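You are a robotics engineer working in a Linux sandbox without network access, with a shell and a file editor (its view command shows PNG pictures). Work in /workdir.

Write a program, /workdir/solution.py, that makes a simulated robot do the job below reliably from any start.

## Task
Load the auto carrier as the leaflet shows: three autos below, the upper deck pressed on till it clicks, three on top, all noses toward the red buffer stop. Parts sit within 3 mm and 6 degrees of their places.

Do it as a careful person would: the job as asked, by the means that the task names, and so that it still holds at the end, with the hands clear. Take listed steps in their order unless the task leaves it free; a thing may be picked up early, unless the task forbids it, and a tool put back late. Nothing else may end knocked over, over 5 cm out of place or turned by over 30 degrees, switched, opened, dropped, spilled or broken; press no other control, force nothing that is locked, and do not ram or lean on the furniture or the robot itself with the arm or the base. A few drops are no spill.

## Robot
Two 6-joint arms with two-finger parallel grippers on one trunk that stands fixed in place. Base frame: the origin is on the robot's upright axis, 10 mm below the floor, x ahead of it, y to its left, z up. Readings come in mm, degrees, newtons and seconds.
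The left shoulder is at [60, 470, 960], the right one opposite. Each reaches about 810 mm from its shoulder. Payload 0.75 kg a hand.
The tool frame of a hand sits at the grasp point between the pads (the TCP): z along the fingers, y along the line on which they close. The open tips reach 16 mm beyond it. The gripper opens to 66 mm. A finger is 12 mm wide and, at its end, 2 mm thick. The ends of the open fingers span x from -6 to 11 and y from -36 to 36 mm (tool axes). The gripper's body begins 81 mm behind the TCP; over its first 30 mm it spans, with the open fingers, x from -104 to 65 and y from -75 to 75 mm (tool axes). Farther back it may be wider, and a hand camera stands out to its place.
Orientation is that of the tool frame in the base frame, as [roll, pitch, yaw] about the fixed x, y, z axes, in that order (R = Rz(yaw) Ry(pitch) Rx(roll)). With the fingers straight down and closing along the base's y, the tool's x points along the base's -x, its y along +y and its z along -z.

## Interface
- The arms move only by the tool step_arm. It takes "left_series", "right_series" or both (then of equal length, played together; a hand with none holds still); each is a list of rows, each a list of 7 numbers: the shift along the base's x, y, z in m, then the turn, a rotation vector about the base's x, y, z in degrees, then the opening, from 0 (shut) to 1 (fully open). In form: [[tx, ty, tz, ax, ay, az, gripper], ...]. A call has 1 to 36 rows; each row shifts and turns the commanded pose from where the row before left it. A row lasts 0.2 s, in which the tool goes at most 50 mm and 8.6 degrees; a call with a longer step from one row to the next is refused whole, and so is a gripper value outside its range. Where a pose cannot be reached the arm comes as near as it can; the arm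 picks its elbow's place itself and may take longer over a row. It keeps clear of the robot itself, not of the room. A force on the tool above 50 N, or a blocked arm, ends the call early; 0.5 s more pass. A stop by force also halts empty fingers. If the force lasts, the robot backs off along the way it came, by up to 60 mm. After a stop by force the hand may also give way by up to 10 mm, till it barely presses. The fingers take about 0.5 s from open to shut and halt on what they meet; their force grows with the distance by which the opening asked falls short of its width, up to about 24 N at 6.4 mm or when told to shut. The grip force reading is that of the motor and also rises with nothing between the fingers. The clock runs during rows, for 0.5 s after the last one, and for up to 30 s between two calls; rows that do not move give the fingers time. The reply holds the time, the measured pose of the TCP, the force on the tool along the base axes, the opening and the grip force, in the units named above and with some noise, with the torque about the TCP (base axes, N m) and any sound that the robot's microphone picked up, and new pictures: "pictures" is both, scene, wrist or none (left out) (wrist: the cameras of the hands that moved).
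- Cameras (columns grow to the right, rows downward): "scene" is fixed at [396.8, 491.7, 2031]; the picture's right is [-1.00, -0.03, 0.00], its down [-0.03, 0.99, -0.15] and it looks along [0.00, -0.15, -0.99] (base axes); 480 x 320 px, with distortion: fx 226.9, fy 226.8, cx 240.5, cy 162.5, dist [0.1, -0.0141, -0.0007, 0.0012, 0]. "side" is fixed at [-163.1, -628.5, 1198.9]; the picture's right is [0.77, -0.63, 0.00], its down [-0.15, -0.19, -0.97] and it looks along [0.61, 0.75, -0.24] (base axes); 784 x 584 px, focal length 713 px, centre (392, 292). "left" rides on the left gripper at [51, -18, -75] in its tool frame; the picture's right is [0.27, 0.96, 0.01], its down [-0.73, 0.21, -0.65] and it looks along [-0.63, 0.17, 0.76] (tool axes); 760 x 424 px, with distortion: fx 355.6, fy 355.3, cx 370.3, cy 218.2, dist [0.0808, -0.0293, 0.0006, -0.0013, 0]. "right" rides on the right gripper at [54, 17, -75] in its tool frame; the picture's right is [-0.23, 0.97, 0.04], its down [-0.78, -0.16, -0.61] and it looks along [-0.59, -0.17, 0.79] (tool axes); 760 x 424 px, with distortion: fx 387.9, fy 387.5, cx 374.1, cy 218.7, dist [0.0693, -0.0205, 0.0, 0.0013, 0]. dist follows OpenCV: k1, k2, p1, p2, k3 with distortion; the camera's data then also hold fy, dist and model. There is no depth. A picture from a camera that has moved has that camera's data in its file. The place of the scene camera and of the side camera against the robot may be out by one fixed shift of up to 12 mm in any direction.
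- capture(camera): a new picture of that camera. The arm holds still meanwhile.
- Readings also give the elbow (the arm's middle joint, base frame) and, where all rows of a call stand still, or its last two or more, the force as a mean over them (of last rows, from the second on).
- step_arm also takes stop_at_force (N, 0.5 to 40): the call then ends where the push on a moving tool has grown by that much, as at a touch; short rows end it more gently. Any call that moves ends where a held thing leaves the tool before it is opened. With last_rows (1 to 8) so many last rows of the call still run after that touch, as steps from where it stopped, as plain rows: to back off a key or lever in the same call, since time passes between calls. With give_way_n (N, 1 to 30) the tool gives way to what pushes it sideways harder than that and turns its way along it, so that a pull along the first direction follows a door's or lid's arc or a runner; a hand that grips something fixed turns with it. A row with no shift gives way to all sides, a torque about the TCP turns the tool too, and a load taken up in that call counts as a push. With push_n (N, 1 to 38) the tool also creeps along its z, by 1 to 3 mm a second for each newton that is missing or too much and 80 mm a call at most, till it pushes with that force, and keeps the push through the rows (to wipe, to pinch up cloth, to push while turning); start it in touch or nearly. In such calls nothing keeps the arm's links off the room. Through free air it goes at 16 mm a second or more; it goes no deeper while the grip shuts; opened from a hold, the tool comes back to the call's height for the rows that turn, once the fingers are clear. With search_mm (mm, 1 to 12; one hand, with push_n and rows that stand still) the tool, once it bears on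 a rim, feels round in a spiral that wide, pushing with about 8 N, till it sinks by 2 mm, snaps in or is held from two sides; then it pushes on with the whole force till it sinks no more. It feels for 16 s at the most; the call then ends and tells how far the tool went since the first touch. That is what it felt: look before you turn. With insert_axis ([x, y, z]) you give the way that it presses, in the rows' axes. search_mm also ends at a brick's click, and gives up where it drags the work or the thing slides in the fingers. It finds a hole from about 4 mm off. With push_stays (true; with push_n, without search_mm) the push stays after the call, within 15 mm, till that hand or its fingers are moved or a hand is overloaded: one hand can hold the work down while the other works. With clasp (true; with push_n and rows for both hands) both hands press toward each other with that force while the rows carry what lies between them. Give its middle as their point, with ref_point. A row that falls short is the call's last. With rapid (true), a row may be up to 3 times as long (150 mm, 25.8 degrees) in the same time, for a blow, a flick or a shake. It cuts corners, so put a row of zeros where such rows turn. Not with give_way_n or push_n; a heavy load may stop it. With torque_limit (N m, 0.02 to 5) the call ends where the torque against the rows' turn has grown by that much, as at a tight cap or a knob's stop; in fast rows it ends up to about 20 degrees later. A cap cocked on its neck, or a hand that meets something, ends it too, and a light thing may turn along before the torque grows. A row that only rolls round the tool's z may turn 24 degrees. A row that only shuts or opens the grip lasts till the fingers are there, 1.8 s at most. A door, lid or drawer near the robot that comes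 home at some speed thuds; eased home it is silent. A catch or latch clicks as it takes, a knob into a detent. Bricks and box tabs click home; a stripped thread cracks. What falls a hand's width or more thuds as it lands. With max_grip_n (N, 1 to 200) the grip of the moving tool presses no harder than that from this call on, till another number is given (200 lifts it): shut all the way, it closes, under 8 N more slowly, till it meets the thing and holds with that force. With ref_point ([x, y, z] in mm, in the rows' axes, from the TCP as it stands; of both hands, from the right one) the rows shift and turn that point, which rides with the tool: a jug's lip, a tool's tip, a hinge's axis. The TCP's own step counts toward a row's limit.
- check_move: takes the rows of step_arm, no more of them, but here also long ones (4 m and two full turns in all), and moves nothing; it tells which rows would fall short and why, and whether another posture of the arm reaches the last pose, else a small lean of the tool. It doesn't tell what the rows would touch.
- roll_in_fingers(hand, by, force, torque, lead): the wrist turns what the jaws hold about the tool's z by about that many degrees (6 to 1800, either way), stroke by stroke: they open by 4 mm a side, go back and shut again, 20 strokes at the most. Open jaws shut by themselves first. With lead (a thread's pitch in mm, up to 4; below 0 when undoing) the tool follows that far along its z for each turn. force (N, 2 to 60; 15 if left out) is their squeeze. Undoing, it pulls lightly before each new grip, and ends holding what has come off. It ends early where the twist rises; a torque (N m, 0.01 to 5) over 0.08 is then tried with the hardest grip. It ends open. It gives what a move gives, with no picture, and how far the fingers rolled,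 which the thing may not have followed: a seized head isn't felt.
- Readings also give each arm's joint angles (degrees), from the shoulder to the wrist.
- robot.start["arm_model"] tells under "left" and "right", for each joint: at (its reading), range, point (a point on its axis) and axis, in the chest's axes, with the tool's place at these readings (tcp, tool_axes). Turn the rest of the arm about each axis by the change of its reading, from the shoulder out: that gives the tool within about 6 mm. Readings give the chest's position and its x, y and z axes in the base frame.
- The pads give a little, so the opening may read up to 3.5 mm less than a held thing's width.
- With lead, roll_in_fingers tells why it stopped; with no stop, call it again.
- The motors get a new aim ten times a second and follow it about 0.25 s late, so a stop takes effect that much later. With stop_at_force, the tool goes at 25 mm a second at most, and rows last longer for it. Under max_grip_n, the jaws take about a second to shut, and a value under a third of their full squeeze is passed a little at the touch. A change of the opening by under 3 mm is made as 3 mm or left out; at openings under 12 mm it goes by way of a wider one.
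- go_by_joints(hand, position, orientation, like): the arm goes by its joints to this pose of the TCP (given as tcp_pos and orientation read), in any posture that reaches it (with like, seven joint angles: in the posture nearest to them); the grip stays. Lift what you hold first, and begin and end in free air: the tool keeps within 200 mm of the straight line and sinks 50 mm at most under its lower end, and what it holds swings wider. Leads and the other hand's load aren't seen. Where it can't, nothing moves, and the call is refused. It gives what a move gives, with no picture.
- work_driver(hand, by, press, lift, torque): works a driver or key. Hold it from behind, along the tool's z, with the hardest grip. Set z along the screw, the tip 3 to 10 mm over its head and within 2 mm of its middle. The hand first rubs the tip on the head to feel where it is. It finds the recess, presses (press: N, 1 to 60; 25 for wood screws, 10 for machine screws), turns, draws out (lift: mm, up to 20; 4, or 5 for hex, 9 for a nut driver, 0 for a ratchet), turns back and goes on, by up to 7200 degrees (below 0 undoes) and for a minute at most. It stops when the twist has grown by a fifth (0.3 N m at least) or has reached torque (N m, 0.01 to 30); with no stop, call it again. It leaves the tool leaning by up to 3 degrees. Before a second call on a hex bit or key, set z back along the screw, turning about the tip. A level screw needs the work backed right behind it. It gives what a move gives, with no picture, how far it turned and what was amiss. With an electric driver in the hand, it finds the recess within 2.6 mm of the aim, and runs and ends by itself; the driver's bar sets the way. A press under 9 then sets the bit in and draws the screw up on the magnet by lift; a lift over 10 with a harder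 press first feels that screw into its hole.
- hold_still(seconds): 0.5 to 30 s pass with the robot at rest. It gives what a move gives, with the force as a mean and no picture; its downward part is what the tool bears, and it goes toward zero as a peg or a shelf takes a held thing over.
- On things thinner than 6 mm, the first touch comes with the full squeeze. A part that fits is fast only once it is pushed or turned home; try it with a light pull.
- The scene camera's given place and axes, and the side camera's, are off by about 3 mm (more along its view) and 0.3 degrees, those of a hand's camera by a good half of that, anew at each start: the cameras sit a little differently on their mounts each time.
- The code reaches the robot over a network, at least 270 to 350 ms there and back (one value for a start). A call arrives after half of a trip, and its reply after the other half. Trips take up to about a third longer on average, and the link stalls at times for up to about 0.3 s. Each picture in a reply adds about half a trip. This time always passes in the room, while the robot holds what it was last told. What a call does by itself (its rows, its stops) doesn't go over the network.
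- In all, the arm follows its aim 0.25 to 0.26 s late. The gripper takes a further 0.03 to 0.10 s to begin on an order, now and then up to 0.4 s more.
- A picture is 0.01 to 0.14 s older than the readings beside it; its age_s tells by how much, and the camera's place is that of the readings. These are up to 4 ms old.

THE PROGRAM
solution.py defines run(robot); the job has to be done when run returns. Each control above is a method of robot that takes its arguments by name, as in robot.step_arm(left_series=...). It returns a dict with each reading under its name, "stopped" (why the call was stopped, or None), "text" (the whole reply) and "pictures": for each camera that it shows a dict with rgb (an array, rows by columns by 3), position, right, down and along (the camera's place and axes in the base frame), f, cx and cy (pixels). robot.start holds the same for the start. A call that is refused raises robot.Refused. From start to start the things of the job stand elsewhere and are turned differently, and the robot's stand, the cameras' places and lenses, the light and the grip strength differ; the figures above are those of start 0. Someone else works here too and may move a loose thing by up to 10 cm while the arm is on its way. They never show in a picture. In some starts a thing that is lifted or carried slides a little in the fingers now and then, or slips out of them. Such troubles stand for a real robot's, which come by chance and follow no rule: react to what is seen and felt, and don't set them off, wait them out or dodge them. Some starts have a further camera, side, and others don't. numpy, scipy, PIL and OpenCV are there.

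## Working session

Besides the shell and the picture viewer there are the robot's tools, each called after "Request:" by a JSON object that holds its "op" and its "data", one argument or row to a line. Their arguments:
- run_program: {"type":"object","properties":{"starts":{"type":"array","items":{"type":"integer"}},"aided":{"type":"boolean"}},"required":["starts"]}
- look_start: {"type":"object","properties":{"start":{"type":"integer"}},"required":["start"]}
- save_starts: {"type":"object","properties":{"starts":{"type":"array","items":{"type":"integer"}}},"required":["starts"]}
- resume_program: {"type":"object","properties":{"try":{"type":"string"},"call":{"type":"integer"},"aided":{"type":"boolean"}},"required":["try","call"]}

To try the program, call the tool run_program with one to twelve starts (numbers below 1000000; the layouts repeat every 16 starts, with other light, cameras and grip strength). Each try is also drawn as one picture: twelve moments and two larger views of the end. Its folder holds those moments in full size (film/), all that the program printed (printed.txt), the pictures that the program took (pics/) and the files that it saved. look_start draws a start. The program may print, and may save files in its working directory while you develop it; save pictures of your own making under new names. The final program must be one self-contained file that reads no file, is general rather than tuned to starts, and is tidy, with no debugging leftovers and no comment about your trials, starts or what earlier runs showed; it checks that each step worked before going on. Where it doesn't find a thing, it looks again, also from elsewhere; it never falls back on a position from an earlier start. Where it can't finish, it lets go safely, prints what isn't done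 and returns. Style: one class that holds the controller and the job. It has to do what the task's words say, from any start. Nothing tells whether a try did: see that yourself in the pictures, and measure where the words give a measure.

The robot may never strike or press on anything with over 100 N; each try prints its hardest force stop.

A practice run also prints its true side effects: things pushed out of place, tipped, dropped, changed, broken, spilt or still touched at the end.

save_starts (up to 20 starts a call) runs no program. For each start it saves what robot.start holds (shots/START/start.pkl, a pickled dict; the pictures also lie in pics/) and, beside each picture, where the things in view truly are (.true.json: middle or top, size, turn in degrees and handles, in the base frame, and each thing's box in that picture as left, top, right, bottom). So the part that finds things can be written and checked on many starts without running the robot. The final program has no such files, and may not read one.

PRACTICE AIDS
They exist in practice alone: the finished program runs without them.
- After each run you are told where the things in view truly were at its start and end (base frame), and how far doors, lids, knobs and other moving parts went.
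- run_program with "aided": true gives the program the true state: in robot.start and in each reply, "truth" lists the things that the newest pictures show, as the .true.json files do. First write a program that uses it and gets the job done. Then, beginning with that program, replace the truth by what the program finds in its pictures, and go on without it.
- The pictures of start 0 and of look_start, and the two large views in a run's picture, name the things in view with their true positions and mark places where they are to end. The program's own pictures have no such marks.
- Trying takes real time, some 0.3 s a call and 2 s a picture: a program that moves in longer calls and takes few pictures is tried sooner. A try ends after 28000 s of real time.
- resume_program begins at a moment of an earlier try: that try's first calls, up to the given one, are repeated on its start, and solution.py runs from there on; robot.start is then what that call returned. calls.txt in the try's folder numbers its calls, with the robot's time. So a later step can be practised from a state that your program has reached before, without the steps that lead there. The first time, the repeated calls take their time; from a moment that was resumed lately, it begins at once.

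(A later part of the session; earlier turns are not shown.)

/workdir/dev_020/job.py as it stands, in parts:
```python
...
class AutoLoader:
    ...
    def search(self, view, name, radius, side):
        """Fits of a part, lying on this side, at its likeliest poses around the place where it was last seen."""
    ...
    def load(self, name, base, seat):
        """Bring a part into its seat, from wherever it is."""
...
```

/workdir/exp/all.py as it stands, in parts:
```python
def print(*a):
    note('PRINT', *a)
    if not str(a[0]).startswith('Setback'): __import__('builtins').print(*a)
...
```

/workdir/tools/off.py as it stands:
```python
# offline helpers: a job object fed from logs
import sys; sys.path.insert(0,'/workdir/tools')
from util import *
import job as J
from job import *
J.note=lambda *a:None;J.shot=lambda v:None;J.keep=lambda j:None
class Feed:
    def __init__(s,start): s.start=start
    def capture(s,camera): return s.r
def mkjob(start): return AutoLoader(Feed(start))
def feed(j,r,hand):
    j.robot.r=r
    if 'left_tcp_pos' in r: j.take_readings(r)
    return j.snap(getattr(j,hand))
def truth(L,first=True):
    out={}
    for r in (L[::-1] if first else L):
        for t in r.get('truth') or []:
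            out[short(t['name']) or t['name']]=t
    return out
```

```bash
cd /workdir; cat tools/dv.py tools/end.py tools/rel.py tools/n.sh; ls runs | tail -30; ls tools
```

```text
# dv.py RUN:call ... : pictures of a try with the fits drawn in -> view/a.png
import sys; sys.path.insert(0,'/workdir/tools')
from off import *
_c={}
def logs(run):
    if run not in _c: _c[run]=(pickle.load(open(f'runs/{run}/log.pkl','rb')),*pickle.load(open(f'runs/{run}/dbg.pkl','rb')))
    return _c[run]
def reply(run,i):
    r=logs(run)[0][i]
    return dict(r,pictures={k:dict(v,rgb=np.ascontiguousarray(cv2.imdecode(v['rgb'],1)[...,::-1])) for k,v in r['pictures'].items()})
def state(run,i):
    L,sh,st=logs(run);k=max(k for k in st if k<=i);j=mkjob(reply(run,0));l=[a.lens for a in j.arms];j.__dict__.update(pickle.loads(st[k]));j.left.lens,j.right.lens=l;return j
def view_of(j,run,i):
    L=logs(run)[0];j.take_readings(next(r for r in L[i::-1] if 'left_tcp_pos' in r));return feed(j,reply(run,i),list(L[i]['pictures'])[0])
def drawn(view,fits,k=1,crop=False,gain=1.4):
    im=cv2.resize(np.clip(view.rgb[...,::-1]*gain,0,255).astype(np.uint8),None,fx=k,fy=k,interpolation=cv2.INTER_CUBIC);A=[]
    for n,(name,T) in enumerate(fits):
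        px=(project(view,apply(T,visible_edges(view,BODIES[name],T,view.clear).spots))+.5)*k-.5;A.append(px)
        for p in px: cv2.circle(im,(int(round(p[0])),int(round(p[1]))),1 if k>1.5 else 0,[(0,255,0),(255,0,255),(255,255,0),(0,0,255)][n%4],-1)
    if crop and A and len(np.vstack(A)):
        A=np.vstack(A);a=np.maximum(A.min(0)-25,0).astype(int);b=(A.max(0)+25).astype(int);im=im[a[1]:b[1],a[0]:b[0]].copy()
    return im
def runname(a): return a if '_' in a else sorted(glob.glob(f'runs/*_start{a}'))[-1][5:]
if __name__=='__main__':
    ims=[];k=float(os.environ.get('K',1));os.system('rm -f view/a.png')
    for a in sys.argv[1:]:
        run,cs=a.split(':');run=runname(run)
        for c in map(int,cs.split(',')):
            v=develop(list(reply(run,c)['pictures'].values())[0]);ims.append(label(drawn(v,logs(run)[1][c][1],k,k>1),f'{run[9:]}:{c}'))
    mont(ims,int(os.environ.get('C',2)),'view/a.png')
# end.py runs/...: parts that are off their seats at the end of aided tries
import sys,pickle,numpy as np
for run in sys.argv[1:]:
    L=pickle.load(open(run+'/log.pkl','rb'));T={};out=[]
    for r in L:
        for t in r.get('truth') or []: T[t['name']]=t
    c=T['auto carrier'];s=c['size'][0]/300;a=np.radians(c['yaw'])
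    for n,t in T.items():
        if n=='upper deck' or n.split()[-1] in ('coupe','wagon','van','pickup') and n.split()[1]=='model':
            d=np.subtract(t['centre'],c['centre']);x=d[0]*np.cos(a)+d[1]*np.sin(a);y=-d[0]*np.sin(a)+d[1]*np.cos(a);x-=72*s*round(x/72/s);w=(t['yaw']-c['yaw']+90)%180-90
            if np.hypot(x,y)>2.2 or abs(w)>2 or t['tilt']-c['tilt']>(0 if 'deck' in n else 1): out.append('%s x%.1f y%.1f w%d t%d/%d'%(n.split()[0],x,y,w,t['tilt'],c['tilt']))
    if out: print(run[5:],'; '.join(out))
# rel.py RUN: at each 'seated?' note, the true offset of the part from its seat
import sys,pickle,numpy as np,re
for run in sys.argv[1:]:
  L=pickle.load(open(f'/workdir/runs/{run}/log.pkl','rb'));print('==',run)
  def at(i,n):
    for r in L[i::-1]:
        for t in r.get('truth') or []:
            if t['name'].startswith(n): return t
  for l in open(f'/workdir/runs/{run}/notes.txt'):
    w=l.split()
    if len(w)>2 and w[1]=='seated?':
        i=int(w[0]);c=at(i,'auto carrier');t=at(i,'upper deck' if w[2]=='deck' else w[2]+' model');s=c['size'][0]/300
        a=np.radians(c['yaw']);d=np.subtract(t['centre'],c['centre']);x=d[0]*np.cos(a)+d[1]*np.sin(a);y=-d[0]*np.sin(a)+d[1]*np.cos(a)
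        x-=72*s*round(x/72/s);z=d[2]-s*(25.5 if w[2]=='deck' else 20.7);z-=22.5*s*(z>12)
        m=[float(v) for v in re.findall(r'-?\d+\.\d*',l)]
        if max(abs(m[0])/1.6,abs(m[1])/1.2,abs(m[3])/4,abs(m[4])/(1.2 if w[2]=='deck' else 3),abs(m[5])/(.55 if w[2]=='deck' else 3))>1 or t['tilt']>1:
            print(i,w[2],' '.join('%.1f'%v for v in m[:2]+m[3:]),'| true %.1f %.1f %.1f yaw %d tilt %d'%(x,y,z,(t['yaw']-c['yaw']+90)%180-90,t['tilt']))
#!/bin/bash
# n.sh run from to [grep -v pattern]
awk -v a=$2 -v b=$3 '$1>=a && $1<=b' /workdir/runs/$1/notes.txt | grep -Ev "${4:-^$}" | sed 's/  */ /g' | cut -c1-150
018_start37
018_start38
018_start39
018_start40
018_start41
018_start43
019_start44
019_start45
019_start46
019_start47
019_start48
019_start49
019_start50
019_start51
019_start52
019_start53
019_start54
019_start56
020_start53
020_start55
020_start57
020_start58
020_start59
020_start60
020_start61
020_start62
020_start63
020_start64
020_start65
020_start66
ag.pkl
ag1.py
ag2.pkl
ag2.py
ag3.py
base.py
bias.py
build.py
col.pkl
col1.py
col2.py
dv.py
ed.py
end.py
fake.py
fing.py
fing2.py
gr.py
h1.py
h2.py
hist.py
jt.py
jt2.py
jt3.py
jt4.py
jt5.py
keep.py
kin.pkl
kin1.py
kin2.py
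kin3.py
lag.py
land.py
land2.py
land3.py
lay.py
leaf1.py
leaf2.py
logs.py
mk1.py
mk2.py
mont.py
mounts.pkl
n.sh
o8.pkl
obs.pkl
off.py
ortho.py
ov.sh
p1.py
p2.py
p3.py
p4.py
pmodels.py
q1.py
q2.py
q3.py
q4.py
refit.py
rel.py
replay.py
resume.py
s1.py
s2.py
s3.py
s4.py
s5.py
stand.py
stands.pkl
summ.py
sv.py
t1.py
tap.py
util.py
v1.py
val.json
```

```bash
cd /workdir; grep -n "pick.*deck" runs/020_start62/notes.txt | cut -c1-120; tools/n.sh 020_start62 135 200
```

```text
233:139 pick right deck 5.11 side 0 roll (-8, 0) [-70.    -0.97  14.47] lean -19.80 46
245:150 pick left deck 1.86 side 0 roll (0, 0) [18.    0.   14.41] lean 25.00 46
135 see yellow 2 0.79 0.71 243 [ 0.76 0.26 -0.89 -1.91 1.12 0.36] 
135 see carrier 1 0.55 0.65 329 [ 0.25 0.12 1. 0.56 0.53 -0.02] 
135 seated? yellow [-0.13 0.28 0.59 -2.21 0.21 0.66]
136 drive left 7 [377.9 244.06 920.92] err [ 2.93 -0.46 -1.07 -0.08 -0.04 0.14]
137 see red 2 0.67 0.64 309 [-0.75 0.54 1.24 -1.74 1.45 -0.57] 
137 see carrier 1 0.57 0.72 257 [ 0.03 0.46 0.65 0.37 -0.43 0.09] 
137 seated? red [-0.28 0.71 0.33 -0.13 -0.04 -0.48]
138 drive left 4 [446.37 238.28 921.45] err [-1.64 2.15 2.16 -0.31 -0.15 0.08]
139 see orange 2 0.82 0.69 463 [ 0.07 -0.42 -1.89 -1.57 -0.99 0.4 ] 
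139 see carrier 1 0.54 0.61 307 [ 0.13 0.36 1.19 0.43 -0.44 0.12] 
139 seated? orange [-0.48 -0.02 -0.96 -0.13 -0.26 0.14]
139 seated? yellow [-0.06 0.1 0.46 -2.29 0.23 0.66]
139 pick right deck 5.11 side 0 roll (-8, 0) [-70. -0.97 14.47] lean -19.80 46
140 drive left 23 [ 292.82 298.97 1116.1 ] err [ 1.49 -0.02 -1.45 -0.1 0.16 -0.14]
141 drive right 11 [ 448.55 -124.28 885.65] err [-1.81 -2.84 4.33 0.03 0.11 0.09]
142 see deck 3 0.85 0.76 379 [ 0.88 -0.61 -0.9 0.22 -0.15 -0.11] 
143 drive right 3 [ 448.82 -124.59 861.9 ] err [0.08 0.59 1.72 0.25 0.11 0.09]
144 see deck 3 0.82 0.74 386 [-0.12 -0.31 -0.24 0.22 0.42 -0.1 ] 
145 drive right 2 [ 448.81 -124.7 845.81] err [-0.01 1.17 1.85 0.17 -0.03 0.25]
146 drive right 1 [ 448.81 -124.7 839.81] err [-0.35 0.48 0.94 -0. 0.07 0.07]
147 gripped 32.80 32.83 [-69.73 -0.83 15.46]
148 drive right 7 [398.61 -72.41 880.83] err [ 0.04 -1.11 -1.53 -0.25 -0.13 0.04]
149 hold 1 0.81 0.65 366 [ 0.62 0.71 1.31 0.23 -0.18 0.46]
150 drive right 1 [398.61 -72.93 879.75] err [ 0.94 -0.68 -0.44 -0.07 -0. 0.06]
150 pick left deck 1.86 side 0 roll (0, 0) [18. 0. 14.41] lean 25.00 46
151 drive left 21 [400.83 26.84 921.54] err [1.1 0.85 0.23 0.19 0.18 0.25]
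152 see deck 3 0.86 0.79 490 [-0.62 0.89 0.22 -0.23 1.48 0.18] 
153 drive left 2 [400.84 27.84 898.64] err [ 0.46 1.34 -2.45 0.16 -0.01 -0.06]
154 see deck 3 0.82 0.63 381 [ 0.26 -0.18 -0.69 0.11 -0.11 -0.02] 
155 drive left 2 [400.95 27.74 882.33] err [ 0.76 0.31 -0.1 -0.24 -0.18 0.02]
156 drive left 1 [400.95 27.74 876.33] err [ 0.44 0.38 0.37 -0.12 -0.19 0.07]
157 gripped 32.30 32.85 [18.35 0. 14.81]
160 drive right 4 [394.86 -73.57 911.34] err [-0.39 -0.46 -1.11 -0.22 0.06 -0.25]
161 drive right 11 [ 292.82 -318.97 1056.1 ] err [-0.48 1.83 -1.41 -0.03 -0.02 0.3 ]
163 drive left 51 [419.06 319.56 895.54] err [-0.84 -0.7 0.59 -0.04 -0.07 -0.08]
164 hold 1 0.70 0.73 236 [ 1.54 0.83 -3.81 1.9 -4.93 0.27]
164 see carrier 1 0.55 0.68 93 [-0.19 0.1 -0.45 0.33 -0.64 0.37] 
165 drive left 10 [436.98 227.19 880.9 ] err [ 0.9 -0.31 0.36 -0.17 0.18 0.2 ]
166 drive left 1 [436.98 227.19 874.9 ] err [-0.3 -0.91 0.54 -0.05 0.04 0.02]
167 drive left 1 [436.98 227.19 874.9 ] err [-0.38 -0.24 -0.74 0.18 -0.03 -0.4 ]
168 hold 1 0.72 0.73 253 [ 0.01 1.41 0.02 3.45 -0.03 -0.15]
168 miss [-0.05 0.77 2.93 -0.05 2.61 3.54]
169 drive left 1 [436.94 226.75 874.88] err [-0.38 0.02 -0.18 -0.37 -0.08 0.01]
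170 hold 1 0.79 0.73 279 [ 0.04 0.66 0.16 1.93 -0.1 0.07]
170 miss [-0.19 0.7 3.85 -0.19 0.15 4.49]
171 drive left 2 [436.9 226.46 870.15] err [-0.47 -6.46 3.07 -1.03 -0.62 -0.4 ]
171 miss [-0.44 6.45 1.74 -0.42 7.8 4.29]
172 drive left 1 [436.9 226.46 874.65] err [ 0.76 0.2 -0.14 -0.31 0.15 -0.01]
173 hold 1 0.77 0.76 288 [ 0.14 0.15 -0.18 0.42 -0.37 0.04]
173 miss [-1.04 -0.36 4.18 -1.04 -0.73 2.77]
174 drive left 2 [436.85 226.42 870.14] err [ 2.64 0.8 3.55 -0.42 -0.31 0.25]
174 miss [-2.79 -0.51 2.54 -2.78 -1.47 3.77]
175 drive left 1 [436.85 226.42 874.64] err [-0.82 1.18 -1.91 0.16 0.49 -0.03]
176 drive left 1 [436.85 226.42 874.64] err [ 0.33 1.19 0.2 -0.03 -0.07 0.23]
177 drive left 1 [436.85 226.42 874.64] err [ 0.28 -0.15 0.22 -0.1 0.04 -0.03]
178 hold 1 0.77 0.75 284 [ 0.64 -0.02 -0.52 0.08 -1.69 0.11]
178 miss [-0.17 0.15 6.46 -0.09 -0.43 0.91]
179 drive left 2 [436.63 226.44 869.8 ] err [ 0.48 -2.37 2.81 -0.02 -0.11 -0.02]
179 miss [-0.76 2.27 2.19 -0.76 2.34 2.6 ]
180 drive left 1 [436.63 226.44 874.3 ] err [ 0.13 -1.02 -0.17 -0.09 0.1 -0.1 ]
181 drive left 1 [436.63 226.44 874.3 ] err [0.45 0.36 0.29 0. 0.09 0.25]
182 hold 1 0.76 0.76 283 [ 0.24 -0.01 -0.21 -0.02 -0.66 0.02]
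182 miss [-0.5 -0.15 5.06 -0.49 -1.33 3.01]
183 drive left 2 [436.54 226.46 869.68] err [ 1.94 -0.26 2.93 -0.24 -0.13 0.16]
183 miss [-2.06 0.4 2.21 -2.06 -0.2 2.72]
184 drive left 1 [436.54 226.46 874.18] err [-0.07 0.09 0.08 0.06 0.14 0.19]
185 hold 1 0.76 0.77 285 [ 0.55 0.03 -0.53 0.15 -1.49 0.07]
185 miss [ 0.18 0.09 6.02 0.24 -1.04 0.8 ]
186 drive left 2 [436.34 226.47 869.45] err [ 0.65 -1.42 2.89 -0.22 -0.26 0.29]
186 miss [-0.93 1.81 2.04 -0.92 0.73 3.04]
187 drive left 1 [436.34 226.47 873.95] err [-0.36 -0.75 -1.03 0.16 0.06 0.19]
188 drive left 1 [436.34 226.47 873.95] err [-0.12 -0.67 0.28 0.04 -0.02 -0.07]
189 hold 1 0.76 0.75 294 [ 0.22 0.11 -0.21 0.37 -0.57 0.09]
189 miss [-0.04 0.75 4.68 -0.04 0.71 3.48]
190 drive left 2 [436.27 226.45 869.36] err [ 0.72 -1.47 2.86 -0.5 -0.21 0.04]
190 miss [-0.99 1.68 2.05 -0.99 1.5 2.94]
192 drive left 4 [436.54 220.29 902.22] err [-0.25 0.35 0.45 -0.03 0.1 0.06]
193 drive left 9 [442.65 231.13 991.26] err [-2.51 0.87 2.77 0.39 0.01 -0.45]
194 see deck 3 0.88 0.78 603 [-1.08 0.27 -3.83 -2.02 1.14 -0.82] 
194 seated? deck [-0.03 1.05 1.77 2.22 -0.13 -0.4 ]
195 drive left 15 [463.13 225.44 923.15] err [ 0.39 -0.89 3.63 0.04 -0.38 0.13]
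196 see deck 1 0.81 0.80 434 [ 0.17 0.12 0.09 -0.96 -0.3 0.08] 
197 drive left 4 [463.06 226.17 898.21] err [-0.49 0.64 -1.47 0.09 -0.09 0.13]
198 drive left 1 [463.06 226.17 885.21] err [ 0.02 0.24 0.31 -0.19 -0.21 -0.14]
199 push 8 [ 0.6 -0.14 -1.36 -0.38 -0.51 -0.03]
200 push 16 [ 0.8 -0.31 -1.57 -0.39 -0.61 -0.02]
```

```bash
cd /workdir; grep -n "pick.*deck" runs/020_start60/notes.txt | cut -c1-120; grep -n "push" runs/020_start60/notes.txt | cut -c1-120; cat tools/land.py tools/land3.py tools/h1.py
```

```text
199:121 pick right deck 4.81 side 0 roll (8, 0) [70.    0.97 14.71] lean -19.80 46
211:132 pick left deck 1.57 side 0 roll (0, 0) [-18.     0.    14.67] lean 25.00 46
239:162 push 8 [ 2.49 -0.21 -1.58 -0.16 -0.46  0.03]
241:163 push 16 [ 2.78 -0.23 -1.67 -0.28 -0.62  0.02]
# land.py runs/...: the last miss before each release of an auto, and how it landed
import sys,re,pickle,numpy as np
f=lambda l:[float(v) for v in re.findall(r'-?\d+\.\d*',l)]
rows=[]
for run in sys.argv[1:]:
    miss=None;n=0
    for l in open(run+'/notes.txt'):
        w=l.split()
        if len(w)<3: continue
        if w[1]=='pick': pick=l;n=0
        if w[1]=='miss': miss=f(l);mi=int(w[0]);n+=1
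        if w[1]=='seated?' and miss and w[2]!='deck':
            s=f(l);bad=max(abs(s[0])/2.3,abs(s[1])/1.8,abs(s[3])/6.5,abs(s[5])/4)>1
            roll=re.search(r'roll \((.*?)\)',pick).group(1).replace(' ','');p=f(pick)
            rows.append((bad,f'{run[5:8]}/{run[-2:]}:{mi:3d} {w[2][:3]} n{n:2d} r{roll:7s} z{p[-2]:4.1f} l{p[-1]:3.0f} miss x{miss[0]:5.1f} y{miss[1]:5.1f}{miss[4]:5.1f} z{miss[2]:5.1f}{miss[5]:5.1f} -> x{s[0]:5.1f} y{s[1]:5.1f} r{s[3]:4.0f} w{s[5]:3.0f}',miss,s))
        if w[1]=='seated?': miss=None
for r in rows:
    if r[0]: print(r[1])
G=np.array([r[2] for r in rows if not r[0]]);print(len(G),'good of',len(rows),'rms',np.sqrt((G**2).mean(0)).round(2),'mean',G.mean(0).round(2))
# true pose of each auto just before its release, with what was believed
import sys,re,pickle,numpy as np
f=lambda l:[float(v) for v in re.findall(r'-?\d+\.\d*',l)]
A=[]
for run in sys.argv[1:]:
    L=pickle.load(open(run+'/log.pkl','rb'));miss=None;row=[]
    def at(i,n):
        for r in L[i::-1]:
            for t in r.get('truth') or []:
                if t['name'].startswith(n) and ('model' in t['name'] or n.startswith('auto')): return t
    for l in open(run+'/notes.txt'):
        w=l.split()
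        if len(w)<3: continue
        if w[1]=='gripped': H=np.zeros(6);gi=int(w[0])
        if w[1]=='hold': H+=f(l)[-6:]
        if w[1]=='miss': miss=f(l);mi=int(w[0])
        if w[1]=='seated?' and miss and w[2]!='deck':
            s=f(l);bad=max(abs(s[0])/2.3,abs(s[1])/1.8,abs(s[3])/6.5,abs(s[5])/4)>1
            c=at(mi,'auto carrier');t=at(mi,w[2]);e=at(len(L)-1,w[2]);u=at(mi+3,w[2])
            if e['tilt']>1 or np.abs(np.subtract(e['centre'],t['centre'])).max()>25: miss=None;continue
            z=t['centre'][2]-e['centre'][2];bad=u['tilt']>1
            A.append((z,t['tilt'],H[2],H[4],bad,miss[2]))
            row.append('%s z%.0f t%d h%.0f/%.0f%s'%(w[2][0],z,t['tilt'],H[2],H[4],'*'*bad))
        if w[1]=='seated?': miss=None
    print(run[5:8],run[-2:],' | '.join(row))
A=np.array(A,float);np.save('/tmp/land.npy',A)
for z in range(0,12):
    m=A[:,0].round()==z
    if m.any(): print(z,m.sum(),int(A[m,4].sum()),end='; ')
print();print(np.corrcoef(np.c_[A[:,0]-A[:,5],A[:,1],A[:,2],np.abs(A[:,3])].T).round(2), A.mean(0).round(2), (A[:,0]-A[:,5]).std(), (A[:,0]-A[:,5]+A[:,2]).std(),(A[:,0]-A[:,5]+A[:,2]).mean())
# strategies for check_hold against the truth
import sys,re; sys.path.insert(0,'/workdir/tools')
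from dv import *
import dv
f=lambda l:[float(v) for v in re.findall(r'-?\d+\.\d*',l)]
out=[]
for run in sys.argv[2:]:
    run=run[5:];dv._c.clear();L,sh,st=logs(run)
    def at(i,n):
        for r in L[i::-1]:
            for t in r.get('truth') or []:
                if t['name'].startswith(n) and 'model' in t['name']: return t
    for l in open(f'runs/{run}/notes.txt'):
        w=l.split()
        if len(w)<3: continue
        if w[1]=='pick': hand,name=w[2],w[3];hold0=None
        if w[1]=='gripped': gi=int(w[0])
        if w[1]=='hold' and name!='deck' and hand=='left':
            i=int(w[0]);j=state(run,i);v=view_of(j,run,i);v.pose=sh[i][0]
            if hold0 is None:
                c=f(l)[-6:];hold0=inv(v.pose)@j.in_base(v,sh[i][1][0][1])@inv(pose(c[:3],c[3:]))
                j.take_readings(L[gi]);P=true_camera(j.left,j.left.joints)[0]@hold0;t0=at(gi,name)
            T=v.pose@hold0;res={'none':(T,0,0)}
            def put(k,fd): res[k]=(j.in_base(v,fd.pose),fd.score,fd.merit)
            put('t0',j.match(v,name,T,(3,1,.3,.5,.5,2),v.clear,3))
            put('t1',j.match(v,name,T,(3,1,.6,1,1,2),v.clear,3))
            put('cur',j.match(v,name,T,(3,1,2,3,5,2),v.clear,3))
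            put('all',max([j.match(v,name,T@pose((x,0,z),(0,p,0)),(5,1,3,3,8,2),v.clear,5) for x,z,p in product((-8,0,8),(0,-3),(-12,0,12))],key=lambda q:q.merit))
            out.append((run,i,name,P,t0,at(i,name),res))
pickle.dump(out,open(sys.argv[1],'wb'))
```

```bash
cd /workdir; export OMP_NUM_THREADS=1 OPENBLAS_NUM_THREADS=1; tools/n.sh 020_start60 132 170; K=1 C=2 python3 tools/dv.py 020_start62:164,168,170,173 020_start60:148,150; python3 - <<'E'
import pickle
L=pickle.load(open('/workdir/runs/020_start62/log.pkl','rb'))
for i in (157,163,164,168,170,171,173,174,190,194):
    for t in L[i].get('truth') or []:
        if t['name'] in('upper deck','auto carrier'): print(i,{k:v for k,v in t.items() if k not in('box','name')})
E
```

```text
132 drive right 1 [398.5 -72.18 908.53] err [ 0.76 -0.97 0.15 -0.27 0.22 0.06]
132 pick left deck 1.57 side 0 roll (0, 0) [-18. 0. 14.67] lean 25.00 46
133 drive left 20 [400.65 26.54 951.25] err [ 0.84 1.21 -1.41 0.15 -0.04 0.19]
134 see deck 3 0.79 0.77 465 [-0.09 0.31 0.25 0.52 0.97 -0.21] 
135 drive left 2 [401.14 26.6 928.75] err [-1.06 -0.73 -0.51 -0.18 0. -0.02]
136 see deck 3 0.75 0.66 407 [-0.31 0.35 -0.58 0.27 1. -0.11] 
137 drive left 2 [401.27 26.74 912.48] err [-0.31 -0.27 -0.22 0.16 -0.07 -0.35]
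138 drive left 1 [401.27 26.74 906.48] err [-0.87 -0.26 0.06 -0.06 0.1 -0. ]
139 gripped 32.90 33.44 [-17.72 0. 14.71]
142 drive right 4 [393.44 -72.72 940.42] err [ 0.76 -0.52 -0.29 -0.05 0.05 0.2 ]
143 drive right 11 [ 292.82 -318.97 1056.1 ] err [ 1.65 1.73 0.96 0.31 -0.38 0.07]
145 drive left 38 [388.01 191.95 881.87] err [ 0.23 -2.25 2.84 -0.17 0.08 0.11]
146 hold 1 0.70 0.66 269 [ 0.57 0.63 0.78 1.8 -0.19 0.48]
146 see carrier 1 0.34 0.64 50 [ 0.11 -0.26 0.07 0.58 0.22 -1.46] 
147 drive left 10 [474.36 159.83 873.7 ] err [-0.98 -2.84 -1.97 -0.15 0.05 0.03]
148 drive left 1 [474.36 159.83 867.7 ] err [ 0.4 -1.59 -0.93 -0.23 0.14 -0.01]
149 drive left 1 [474.36 159.83 867.7 ] err [0.07 0.3 0.02 0.05 0.02 0.34]
150 hold 1 0.68 0.64 255 [-0.01 -0.07 -0.03 -0.22 0.03 -0.01]
150 miss [-0.05 0.95 3.86 -0.04 -0.12 4.05]
151 drive left 2 [474.39 159.8 863.23] err [ 0.31 -0.21 1.87 -0.11 -0.12 0.11]
151 miss [ 0.03 -0.29 1.34 0.03 -0.69 1.34]
153 drive left 4 [472.16 162.2 895.08] err [-0.11 -0.06 -0.07 -0.03 0.11 0.07]
155 drive left 35 [472.07 231.12 979.11] err [-1.15 -0.52 0.1 -0.09 -0.06 -0.25]
156 see deck 3 0.81 0.77 532 [-1.25 1.11 -3.92 0.22 0.07 0.01] 
156 seated? deck [-0.1 0.79 0.93 0.51 -0.22 -1.24]
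158 drive left 38 [488.64 180.1 916.96] err [ 0.25 2.97 1.63 0.2 -0.11 0.39]
159 see deck 1 0.78 0.82 404 [ 0.15 -0.4 0.56 0.31 -0.01 0.07] 
160 drive left 4 [488.85 179.45 892.52] err [ 0.86 1.08 -0.24 0.08 -0.26 0. ]
161 drive left 2 [488.85 179.45 879.52] err [ 1.62 0.4 1.13 0.05 -0.24 0.01]
162 push 8 [ 2.49 -0.21 -1.58 -0.16 -0.46 0.03]
163 text heard: snap
163 push 16 [ 2.78 -0.23 -1.67 -0.28 -0.62 0.02]
164 drive left 4 [488.85 179.45 902.52] err [ 0.09 1.57 3.58 -0.04 -0.29 0.21]
166 drive left 38 [470.98 231.72 975.4 ] err [ 1.46 -0.43 -2.35 0.16 0.09 -0.06]
167 see deck 3 0.81 0.78 543 [ 0.57 0.04 -0.64 0.01 0.19 0.14] 
168 drive left 23 [ 292.82 298.97 1116.1 ] err [ 1.4 1.56 -1.85 0.05 0.27 0.22]
169 drive right 12 [ 367.17 -67.14 1033.73] err [-0.59 0.75 3.5 0.44 -0.22 -0.15]
170 see blue 2 0.77 0.74 122 [ 1.01 -1.09 -0.43 0.23 -3.1 0. ] 
170 see teal 1 0.78 0.68 171 [ 0.79 -1.55 -1.13 -0.16 -0.74 -0.95] 
170 relay 1 [452. -30.] 180.00 6.87 1.74
170 relay 2 [452. -30.] 90.00 5.19 0.45
170 relay 6 [404. -42.] 150.00 3.21 0.86
170 relay 18 [404. -42.] 90.00 3.73 0.02
170 pick right blue 0.02 side 0 roll (0, 0) [-0. -0. 3.21] lean 10.00 34
157 {'centre': [468.0, 225.0, 826.0], 'size': [289.0, 67.0, 38.0], 'yaw': -5.0, 'tilt': 1, 'foot_top_z': [805.0, 846.0]}
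157 {'centre': [401.0, 0.0, 863.0], 'size': [219.0, 33.0, 25.0], 'yaw': -90.0, 'tilt': 1, 'foot_top_z': [849.0, 876.0]}
163 {'centre': [468.0, 225.0, 826.0], 'size': [289.0, 67.0, 38.0], 'yaw': -5.0, 'tilt': 1, 'foot_top_z': [805.0, 846.0]}
163 {'centre': [448.0, 317.0, 879.0], 'size': [219.0, 33.0, 25.0], 'yaw': -5.0, 'tilt': 4, 'foot_top_z': [859.0, 899.0]}
164 {'centre': [468.0, 225.0, 826.0], 'size': [289.0, 67.0, 38.0], 'yaw': -5.0, 'tilt': 1, 'foot_top_z': [805.0, 846.0]}
164 {'centre': [448.0, 317.0, 879.0], 'size': [219.0, 33.0, 25.0], 'yaw': -5.0, 'tilt': 4, 'foot_top_z': [859.0, 899.0]}
168 {'centre': [468.0, 225.0, 826.0], 'size': [289.0, 67.0, 38.0], 'yaw': -5.0, 'tilt': 1, 'foot_top_z': [805.0, 846.0]}
168 {'centre': [467.0, 225.0, 859.0], 'size': [219.0, 33.0, 25.0], 'yaw': -5.0, 'tilt': 4, 'foot_top_z': [843.0, 876.0]}
170 {'centre': [468.0, 225.0, 826.0], 'size': [289.0, 67.0, 38.0], 'yaw': -5.0, 'tilt': 1, 'foot_top_z': [805.0, 846.0]}
170 {'centre': [468.0, 226.0, 860.0], 'size': [219.0, 33.0, 25.0], 'yaw': -5.0, 'tilt': 7, 'foot_top_z': [843.0, 877.0]}
171 {'centre': [468.0, 223.0, 829.0], 'size': [289.0, 67.0, 38.0], 'yaw': -5.0, 'tilt': 6, 'foot_top_z': [805.0, 853.0]}
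171 {'centre': [467.0, 220.0, 859.0], 'size': [219.0, 33.0, 25.0], 'yaw': -5.0, 'tilt': 8, 'foot_top_z': [841.0, 877.0]}
173 {'centre': [468.0, 225.0, 826.0], 'size': [289.0, 67.0, 38.0], 'yaw': -5.0, 'tilt': 1, 'foot_top_z': [805.0, 846.0]}
173 {'centre': [469.0, 227.0, 860.0], 'size': [219.0, 33.0, 25.0], 'yaw': -5.0, 'tilt': 8, 'foot_top_z': [843.0, 877.0]}
174 {'centre': [468.0, 225.0, 826.0], 'size': [289.0, 67.0, 38.0], 'yaw': -5.0, 'tilt': 1, 'foot_top_z': [805.0, 846.0]}
174 {'centre': [470.0, 228.0, 859.0], 'size': [219.0, 33.0, 25.0], 'yaw': -5.0, 'tilt': 8, 'foot_top_z': [843.0, 874.0]}
190 {'centre': [468.0, 225.0, 826.0], 'size': [289.0, 67.0, 38.0], 'yaw': -5.0, 'tilt': 1, 'foot_top_z': [805.0, 846.0]}
190 {'centre': [468.0, 225.0, 859.0], 'size': [219.0, 33.0, 25.0], 'yaw': -5.0, 'tilt': 8, 'foot_top_z': [842.0, 875.0]}
194 {'centre': [468.0, 225.0, 826.0], 'size': [289.0, 67.0, 38.0], 'yaw': -5.0, 'tilt': 1, 'foot_top_z': [805.0, 846.0]}
194 {'centre': [468.0, 225.0, 854.0], 'size': [219.0, 33.0, 25.0], 'yaw': -6.0, 'tilt': 1, 'foot_top_z': [840.0, 868.0]}Traceback (most recent call last):
  File "/workdir/tools/dv.py", line 29, in <module>
    v=develop(list(reply(run,c)['pictures'].values())[0]);ims.append(label(drawn(v,logs(run)[1][c][1],k,k>1),f'{run[9:]}:{c}'))
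              ~~~~~~~~~~~~~~~~~~~~~~~~~~~~~~~~~~~~~~~^^^
IndexError: list index out of range
```

```bash
cd /workdir; export OMP_NUM_THREADS=1 OPENBLAS_NUM_THREADS=1; K=1 C=2 python3 tools/dv.py 020_start62:154,164,168,170 020_start60:146,150
```

```text
(no output)
```

View /workdir/view/a.png

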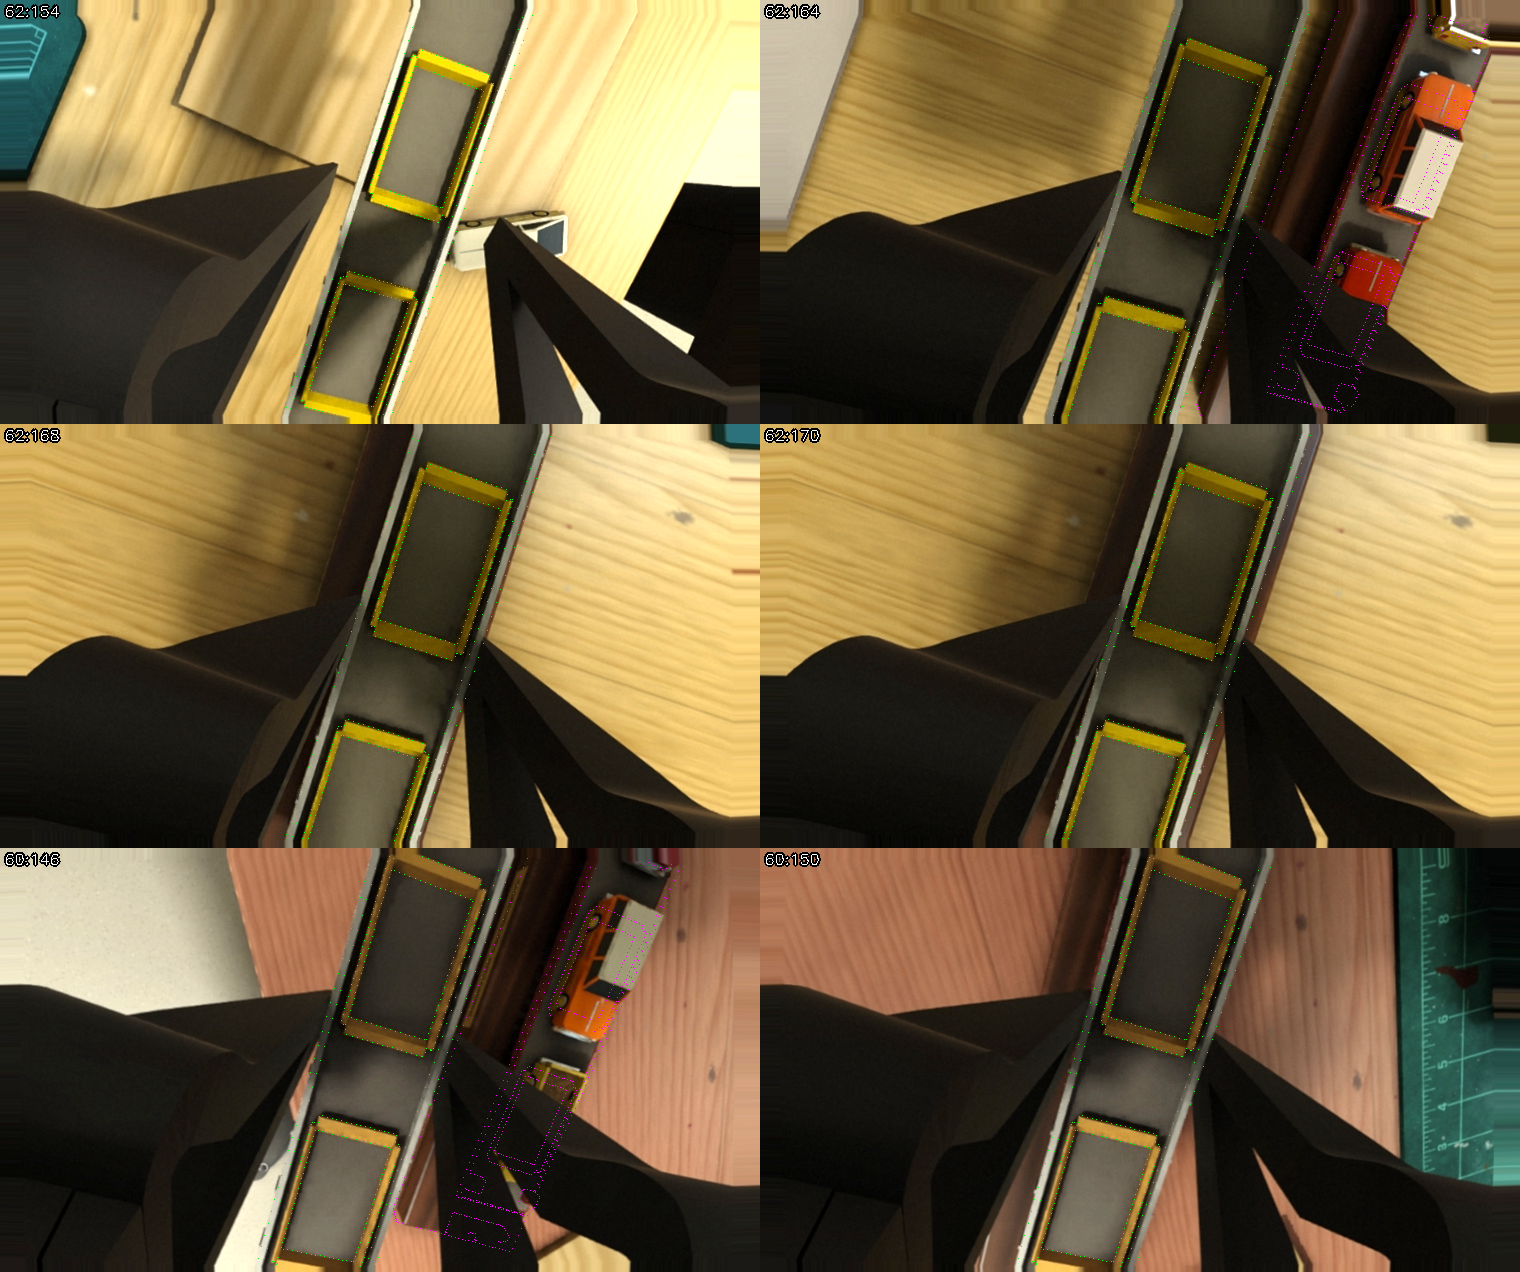

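```bash
cd /workdir; for r in runs/018_* runs/019_* runs/020_*; do awk -v r=${r:5} '/pick left deck/{f=1;n=0;h=""} f&&/ hold /{h=h" ["$(NF-2)" "$NF} f&&/see carrier/{c=$5" "$7" "$NF} f&&/miss/{n++} /seated\? deck/{printf "%s n%d car %s |", r, n, c; for(i=4;i<=NF;i++) printf " %s",$i; print ""; f=0}' $r/notes.txt; done | sed 's/_start/:/; s/\[ /[/; s/ \]/]/'
```

```text
018:33 n7 car 0.59 115 -0.09] | [0.1 -1.66 1.46 -1.04 0.13 -0.07]
018:35 n3 car 0.59 78 -0.09] | [0.05 -0.17 0.99 0.84 -0.06 -0.06]
018:37 n4 car 0.50 64 -1.23] | [1.03 -1.03 1.82 -0.4 0.54 0.17]
018:38 n6 car 0.45 68 0.12] | [0.33 -0.06 1.89 -1.24 0.27 0.17]
018:39 n6 car 0.67 66 0.05] | [0.78 -1.1 2.3 -0.93 -0.05 0.14]
018:40 n3 car 0.52 119 0.03] | [0.52 -0.65 1.45 -2.3 0.15 -0.01]
018:41 n4 car 0.45 52 0.02] | [0.03 -2.02 2.34 -1.1 0.02 -0.17]
018:43 n2 car 0.52 71 -0.06] | [0.57 1.48 1.47 1.66 -0.08 0.08]
019:44 n11 car 0.52 69 0.08] | [0.46 -1.93 1.93 -0.71 0.06 -0.19]
019:45 n4 car  | [0. 0.17 1.9 0.4 -0.09 0.08]
019:46 n4 car 0.53 89] | [-0.43 -0.13 1.65 -0.79 -0.15 -0.12]
019:47 n2 car 0.55 85 0.05] | [0.09 0.9 2.15 1.72 -0.13 0.1]
019:48 n3 car 0.53 115 0.49] | [0.75 -0. 1.53 1.16 0.36 0.22]
019:49 n2 car 0.62 116 -0.06] | [0.1 -0.78 1.62 -1.25 0.15 -0.18]
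019:50 n4 car 0.38 96 -0.12] | [0.1 -0.51 1.21 -0.76 0.05 0.11]
019:51 n6 car 0.65 107 0.09] | [1.24 0.78 1.57 0.05 0.1 -0.12]
019:52 n4 car 0.59 151 -0.06] | [0.68 0.09 1.65 0.1 0.15 0.29]
019:53 n6 car 0.56 141 -0.11] | [-4.59 5.67 -24.76 1.23 -4.9 0.16]
019:53 n6 car 0.56 141 -0.11] | [4.56 1.68 -24.72 1.55 -4.96 0.19]
019:53 n6 car 0.56 141 -0.11] | [-1.8 -4.82 -24.52 2.03 -5.09 0.24]
019:53 n2 car 0.02 3 0.29] | [0.45 3.22 -22.85 4.67 -4.62 -8.74]
019:54 n2 car 0.58 74 1.04] | [-0.26 0.19 1.43 0.65 -0.14 0.03]
019:56 n3 car 0.49 49 -0.36] | [-1.24 0.53 0.8 1.68 0.06 0.01]
020:53 n4 car 0.66 111 0.16] | [0.35 1.15 1.76 0.41 -0.34 -0.09]
020:55 n2 car 0.69 87 0.08] | [-1.43 0.06 0.81 0.52 0.46 0.13]
020:57 n2 car 0.59 113 -0.17] | [-1.02 -0.22 2.47 0.36 0.79 0.19]
020:58 n4 car 0.45 56 -0.38] | [-0.16 -0.25 1.64 -1.71 0.13 0.13]
020:59 n2 car 0.53 120 0.01] | [-0.28 -0.86 1.55 0.72 -0.1 0.]
020:60 n2 car 0.34 50 -1.46] | [-0.1 0.79 0.93 0.51 -0.22 -1.24]
020:61 n9 car  | [0.7 0.42 2.08 1.16 0.21 0.08]
020:62 n13 car 0.55 93 0.37] | [-0.03 1.05 1.77 2.22 -0.13 -0.4]
020:63 n2 car 0.48 69 -0.52] | [-0.15 1.08 2.25 1.95 -0.05 0.18]
020:64 n2 car 0.51 65 -0.43] | [-0.51 -0.02 1.22 -1.81 -0.5 0.11]
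020:65 n9 car 0.50 89 0.01] | [-0.48 -1.12 1.95 0.23 0.4 -0.07]
020:66 n5 car 0.65 98 -0.32] | [-0.59 -0.63 0.81 1.02 -0.27 -0.1]
```

```bash
cd /workdir; python3 - <<'E'
import glob,re
f=lambda l:[float(v) for v in re.findall(r'-?\d+\.\d*',l)]
import numpy as np
for r in sorted(glob.glob('runs/01[89]_*')+glob.glob('runs/020_*')):
    on=False
    for l in open(r+'/notes.txt'):
        w=l.split()
        if len(w)<3: continue
        if w[1]=='pick': on=w[2]=='left' and w[3]=='deck';H=[];C=[]
        if on and w[1]=='hold': H.append(f(l)[-6:])
        if on and w[1:3]==['see','carrier']: C.append(f(l)[-6:])
        if on and w[1]=='seated?' and H:
            H=np.array(H);print(r[5:8],r[-2:],len(H),'first',H[0],'sum',H.sum(0).round(1),'car yaw',[c[5] for c in C]);on=False
E
```

```text
018 33 5 first [-0.11 -0.88  0.14 -2.43 -0.2  -0.08] sum [-0.3 -1.   0.4 -2.6  0.3 -0.1] car yaw [-0.09]
018 35 3 first [ 1.02 -0.65  2.88 -1.51 -0.29 -0.2 ] sum [ 1.  -0.8  3.  -1.8 -0.4 -0.2] car yaw [-0.09]
018 37 4 first [ 0.45  0.64 -0.16  2.28  0.31  0.15] sum [ 0.4  0.6 -0.2  2.3  0.4  0.2] car yaw [-1.23]
018 38 4 first [-0.3  -1.04 -0.38 -2.72  0.84  0.17] sum [-0.2 -1.9  1.  -4.5  0.4 -0.4] car yaw [0.12]
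018 39 4 first [-1.48  0.27 -4.55  0.86  4.08 -0.06] sum [-1.2 -1.  -3.6 -2.8  3.3 -0.1] car yaw [0.05]
018 40 3 first [-0.88 -0.47  0.97 -1.09  0.96  0.34] sum [-0.7 -0.2  1.3 -0.3  0.7  0.3] car yaw [0.03]
018 41 3 first [ 0.21 -0.41 -0.85 -1.41  2.08  0.31] sum [ 0.2 -0.5 -0.8 -1.6  2.1  0.3] car yaw [0.02]
018 43 2 first [-0.2  -0.29 -1.11 -0.04  0.81 -0.24] sum [-0.2 -0.3 -1.1 -0.2  0.7 -0.2] car yaw [-0.06]
019 44 7 first [-0.65 -2.1   0.09 -5.07  0.47  0.22] sum [-1.  -2.3  0.3 -5.9  1.5  0.3] car yaw [0.08]
019 45 4 first [ 0.15  0.85 -3.65  1.93  0.06 -1.08] sum [ 0.2  1.6 -3.8  4.  -0.  -0.9] car yaw []
019 46 4 first [ 0.01 -0.52 -0.05 -1.89  0.02  0.13] sum [ 0.  -0.8 -0.1 -2.7  0.   0.1] car yaw [0.0]
019 47 2 first [-0.61 -0.6   1.   -2.02  0.57 -0.12] sum [-0.6 -0.7  1.  -2.4  0.6 -0.1] car yaw [0.05]
019 48 3 first [-0.36  0.12 -0.25  0.51  0.33  0.09] sum [-0.4  0.2 -0.3  0.6  0.6  0.1] car yaw [0.49]
019 49 2 first [-0.48 -0.44  0.36 -1.49  1.16  0.23] sum [-0.6 -0.6  0.5 -1.8  1.4  0.2] car yaw [-0.06]
019 50 4 first [ 0.31  1.33 -0.11  3.82 -0.11  0.33] sum [ 0.3  1.4 -0.1  4.  -0.1  0.4] car yaw [-0.12]
019 51 4 first [0.53 0.32 0.03 0.99 0.57 0.01] sum [ 0.  -0.3  0.4 -0.7  1.8 -0.1] car yaw [0.09]
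019 52 3 first [ 0.55  0.64 -2.    2.47 -0.16  0.04] sum [ 0.6  0.7 -2.   2.8 -0.1  0. ] car yaw [-0.06]
019 53 5 first [ 0.85  0.33  1.68  1.24 -0.86  0.38] sum [  9.5  -2.    7.2  -5.  -25.3   0.2] car yaw [-0.11]
019 53 2 first [ 0.98  0.08 -2.32 -0.4  -0.38  0.1 ] sum [ 1.   0.2 -2.3 -0.1 -0.4  0.1] car yaw [0.29]
019 54 2 first [ 0.69  0.28  0.43  1.34 -0.41  0.43] sum [ 0.7  0.4  0.5  1.6 -0.3  0.4] car yaw [1.04]
019 56 3 first [ 0.53  0.71  0.16  2.34 -0.15 -0.08] sum [ 0.5  0.7  0.2  2.4 -0.1 -0.1] car yaw [-0.36]
020 53 4 first [ 0.77  0.15  1.11 -0.27 -0.54  0.34] sum [ 0.8  0.1  1.1 -0.3 -0.5  0.4] car yaw [0.16]
020 55 2 first [ 0.93  0.85  1.16  2.82 -0.17  0.  ] sum [ 0.1  0.4 -0.2  1.5  2.1 -0.1] car yaw [0.08]
020 57 2 first [ 0.99 -0.28 -0.82 -0.9  -1.06 -0.02] sum [ 1.  -0.3 -0.8 -0.8 -1.   0. ] car yaw [-0.17]
020 58 3 first [ 0.78  1.5  -1.58  3.74 -3.37  0.2 ] sum [ 0.8  1.  -1.6  2.6 -3.2  0.2] car yaw [-0.38]
020 59 2 first [-0.04 -0.21 -0.51  0.13 -0.15  0.07] sum [-0.1 -0.2 -0.5  0.2 -0.   0.1] car yaw [0.01]
020 60 2 first [ 0.57  0.63  0.78  1.8  -0.19  0.48] sum [ 0.6  0.6  0.8  1.6 -0.2  0.5] car yaw [-1.46]
020 61 6 first [-4.82  0.97  7.56  2.97 14.43  0.07] sum [-5.   1.4  7.8  3.8 14.9 -0. ] car yaw []
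020 62 8 first [ 1.54  0.83 -3.81  1.9  -4.93  0.27] sum [ 3.4  3.2 -5.3  8.3 -9.8  0.5] car yaw [0.37]
020 63 2 first [-0.43 -0.62  0.43 -2.15  0.47  0.11] sum [-0.4 -0.7  0.4 -2.4  0.5  0.1] car yaw [-0.52]
020 64 2 first [ 0.92  0.41  0.97  1.   -0.13  0.45] sum [0.8 0.4 1.  0.9 0.  0.5] car yaw [-0.43]
020 65 6 first [-0.02 -1.43  0.42 -3.82  0.95  0.12] sum [-0.2 -1.8  0.7 -4.7  1.4  0.2] car yaw [0.01]
020 66 4 first [ 0.25  0.99 -0.28  2.67  0.18  0.15] sum [ 0.3  0.9 -0.3  2.5  0.1  0.2] car yaw [-0.32]
```

```bash
cd /workdir; python3 - <<'E'
import glob,re,pickle
f=lambda l:[float(v) for v in re.findall(r'-?\d+\.\d*',l)]
import numpy as np
for r in sorted(glob.glob('runs/01[89]_*')+glob.glob('runs/020_*')):
    on=False;L=pickle.load(open(r+'/log.pkl','rb'))
    def at(i,n):
        for q in L[i::-1]:
            for t in q.get('truth') or []:
                if t['name'].startswith(n): return t
    for l in open(r+'/notes.txt'):
        w=l.split()
        if len(w)<3: continue
        if w[1]=='pick': on=w[2]=='left' and w[3]=='deck';H=[];T=[];pk=re.search(r'roll \((.*?)\)',l).group(1)
        if on and w[1]=='gripped': t0=at(int(w[0]),'upper')['tilt']
        if on and w[1]=='hold': H.append(f(l)[-6:]);T.append(at(int(w[0]),'upper')['tilt'])
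        if on and w[1]=='miss': ml=f(l)
        if on and w[1]=='seated?' and H:
            H=np.cumsum(H,0);print(r[5:8],r[-2:],pk,'roll',H[0,3].round(1),H[-1,3].round(1),'pitch',H[0,4].round(1),'tilt grip',t0,T,'car',at(int(w[0]),'auto car')['tilt'],'land',f(l)[1]);on=False
E
```

```text
018 33 2, 0 roll -2.4 -2.6 pitch -0.2 tilt grip 0 [1, 2, 2, 2, 2] car 0 land -1.66
018 35 0, 0 roll -1.5 -1.8 pitch -0.3 tilt grip 3 [1, 3, 3] car 0 land -0.17
018 37 0, 0 roll 2.3 2.3 pitch 0.3 tilt grip 1 [3, 1, 1, 1] car 1 land -1.03
018 38 0, 0 roll -2.7 -4.5 pitch 0.8 tilt grip 1 [3, 5, 4, 5] car 1 land -0.06
018 39 0, 0 roll 0.9 -2.8 pitch 4.1 tilt grip 2 [5, 1, 2, 3] car 0 land -1.1
018 40 0, 0 roll -1.1 -0.3 pitch 1.0 tilt grip 1 [3, 4, 3] car 0 land -0.65
018 41 0, 0 roll -1.4 -1.6 pitch 2.1 tilt grip 1 [3, 2, 2] car 0 land -2.02
018 43 -4, 0 roll -0.0 -0.2 pitch 0.8 tilt grip 0 [1, 0] car 0 land 1.48
019 44 0, 0 roll -5.1 -5.9 pitch 0.5 tilt grip 0 [1, 7, 7, 7, 8, 7, 6] car 0 land -1.93
019 45 -4, 0 roll 1.9 4.0 pitch 0.1 tilt grip 0 [1, 2, 4, 4] car 1 land 0.17
019 46 -2, 0 roll -1.9 -2.7 pitch 0.0 tilt grip 0 [3, 1, 2, 1] car 1 land -0.13
019 47 0, 0 roll -2.0 -2.4 pitch 0.6 tilt grip 0 [2, 1] car 1 land 0.9
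019 48 0, 0 roll 0.5 0.6 pitch 0.3 tilt grip 1 [3, 1, 1] car 1 land -0.0
019 49 4, 0 roll -1.5 -1.8 pitch 1.2 tilt grip 0 [1, 2] car 0 land -0.78
019 50 0, 0 roll 3.8 4.0 pitch -0.1 tilt grip 1 [4, 0, 0, 1] car 0 land -0.51
019 51 0, 0 roll 1.0 -0.7 pitch 0.6 tilt grip 3 [4, 3, 3, 3] car 0 land 0.78
019 52 -4, 0 roll 2.5 2.8 pitch -0.2 tilt grip 0 [1, 2, 3] car 0 land 0.09
019 53 4, 4 roll 1.2 -5.0 pitch -0.9 tilt grip 1 [7, 25, 8, 10, 11] car 0 land 5.67
019 53 0, 0 roll -0.4 -0.1 pitch -0.4 tilt grip 7 [1, 1] car 0 land 3.22
019 54 0, 0 roll 1.3 1.6 pitch -0.4 tilt grip 0 [1, 0] car 1 land 0.19
019 56 0, 0 roll 2.3 2.4 pitch -0.2 tilt grip 0 [2, 0, 1] car 0 land 0.53
020 53 0, 0 roll -0.3 -0.3 pitch -0.5 tilt grip 2 [1, 1, 1, 1] car 0 land 1.15
020 55 0, 0 roll 2.8 1.5 pitch -0.2 tilt grip 1 [3, 3] car 0 land 0.06
020 57 2, 0 roll -0.9 -0.8 pitch -1.1 tilt grip 1 [2, 2] car 0 land -0.22
020 58 0, 0 roll 3.7 2.6 pitch -3.4 tilt grip 1 [3, 5, 3] car 1 land -0.25
020 59 -8, 0 roll 0.1 0.2 pitch -0.2 tilt grip 0 [2, 1] car 0 land -0.86
020 60 0, 0 roll 1.8 1.6 pitch -0.2 tilt grip 0 [3, 4] car 0 land 0.79
020 61 0, 0 roll 3.0 3.8 pitch 14.4 tilt grip 1 [14, 3, 3, 3, 3, 3] car 1 land 0.42
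020 62 0, 0 roll 1.9 8.3 pitch -4.9 tilt grip 1 [4, 4, 7, 8, 9, 9, 9, 9] car 1 land 1.05
020 63 0, 0 roll -2.2 -2.4 pitch 0.5 tilt grip 1 [2, 0] car 1 land 1.08
020 64 0, 0 roll 1.0 0.9 pitch -0.1 tilt grip 1 [2, 2] car 1 land -0.02
020 65 2, 0 roll -3.8 -4.7 pitch 1.0 tilt grip 0 [1, 3, 4, 4, 4, 4] car 0 land -1.12
020 66 0, 0 roll 2.7 2.5 pitch 0.2 tilt grip 1 [4, 1, 1, 1] car 0 land -0.63
```

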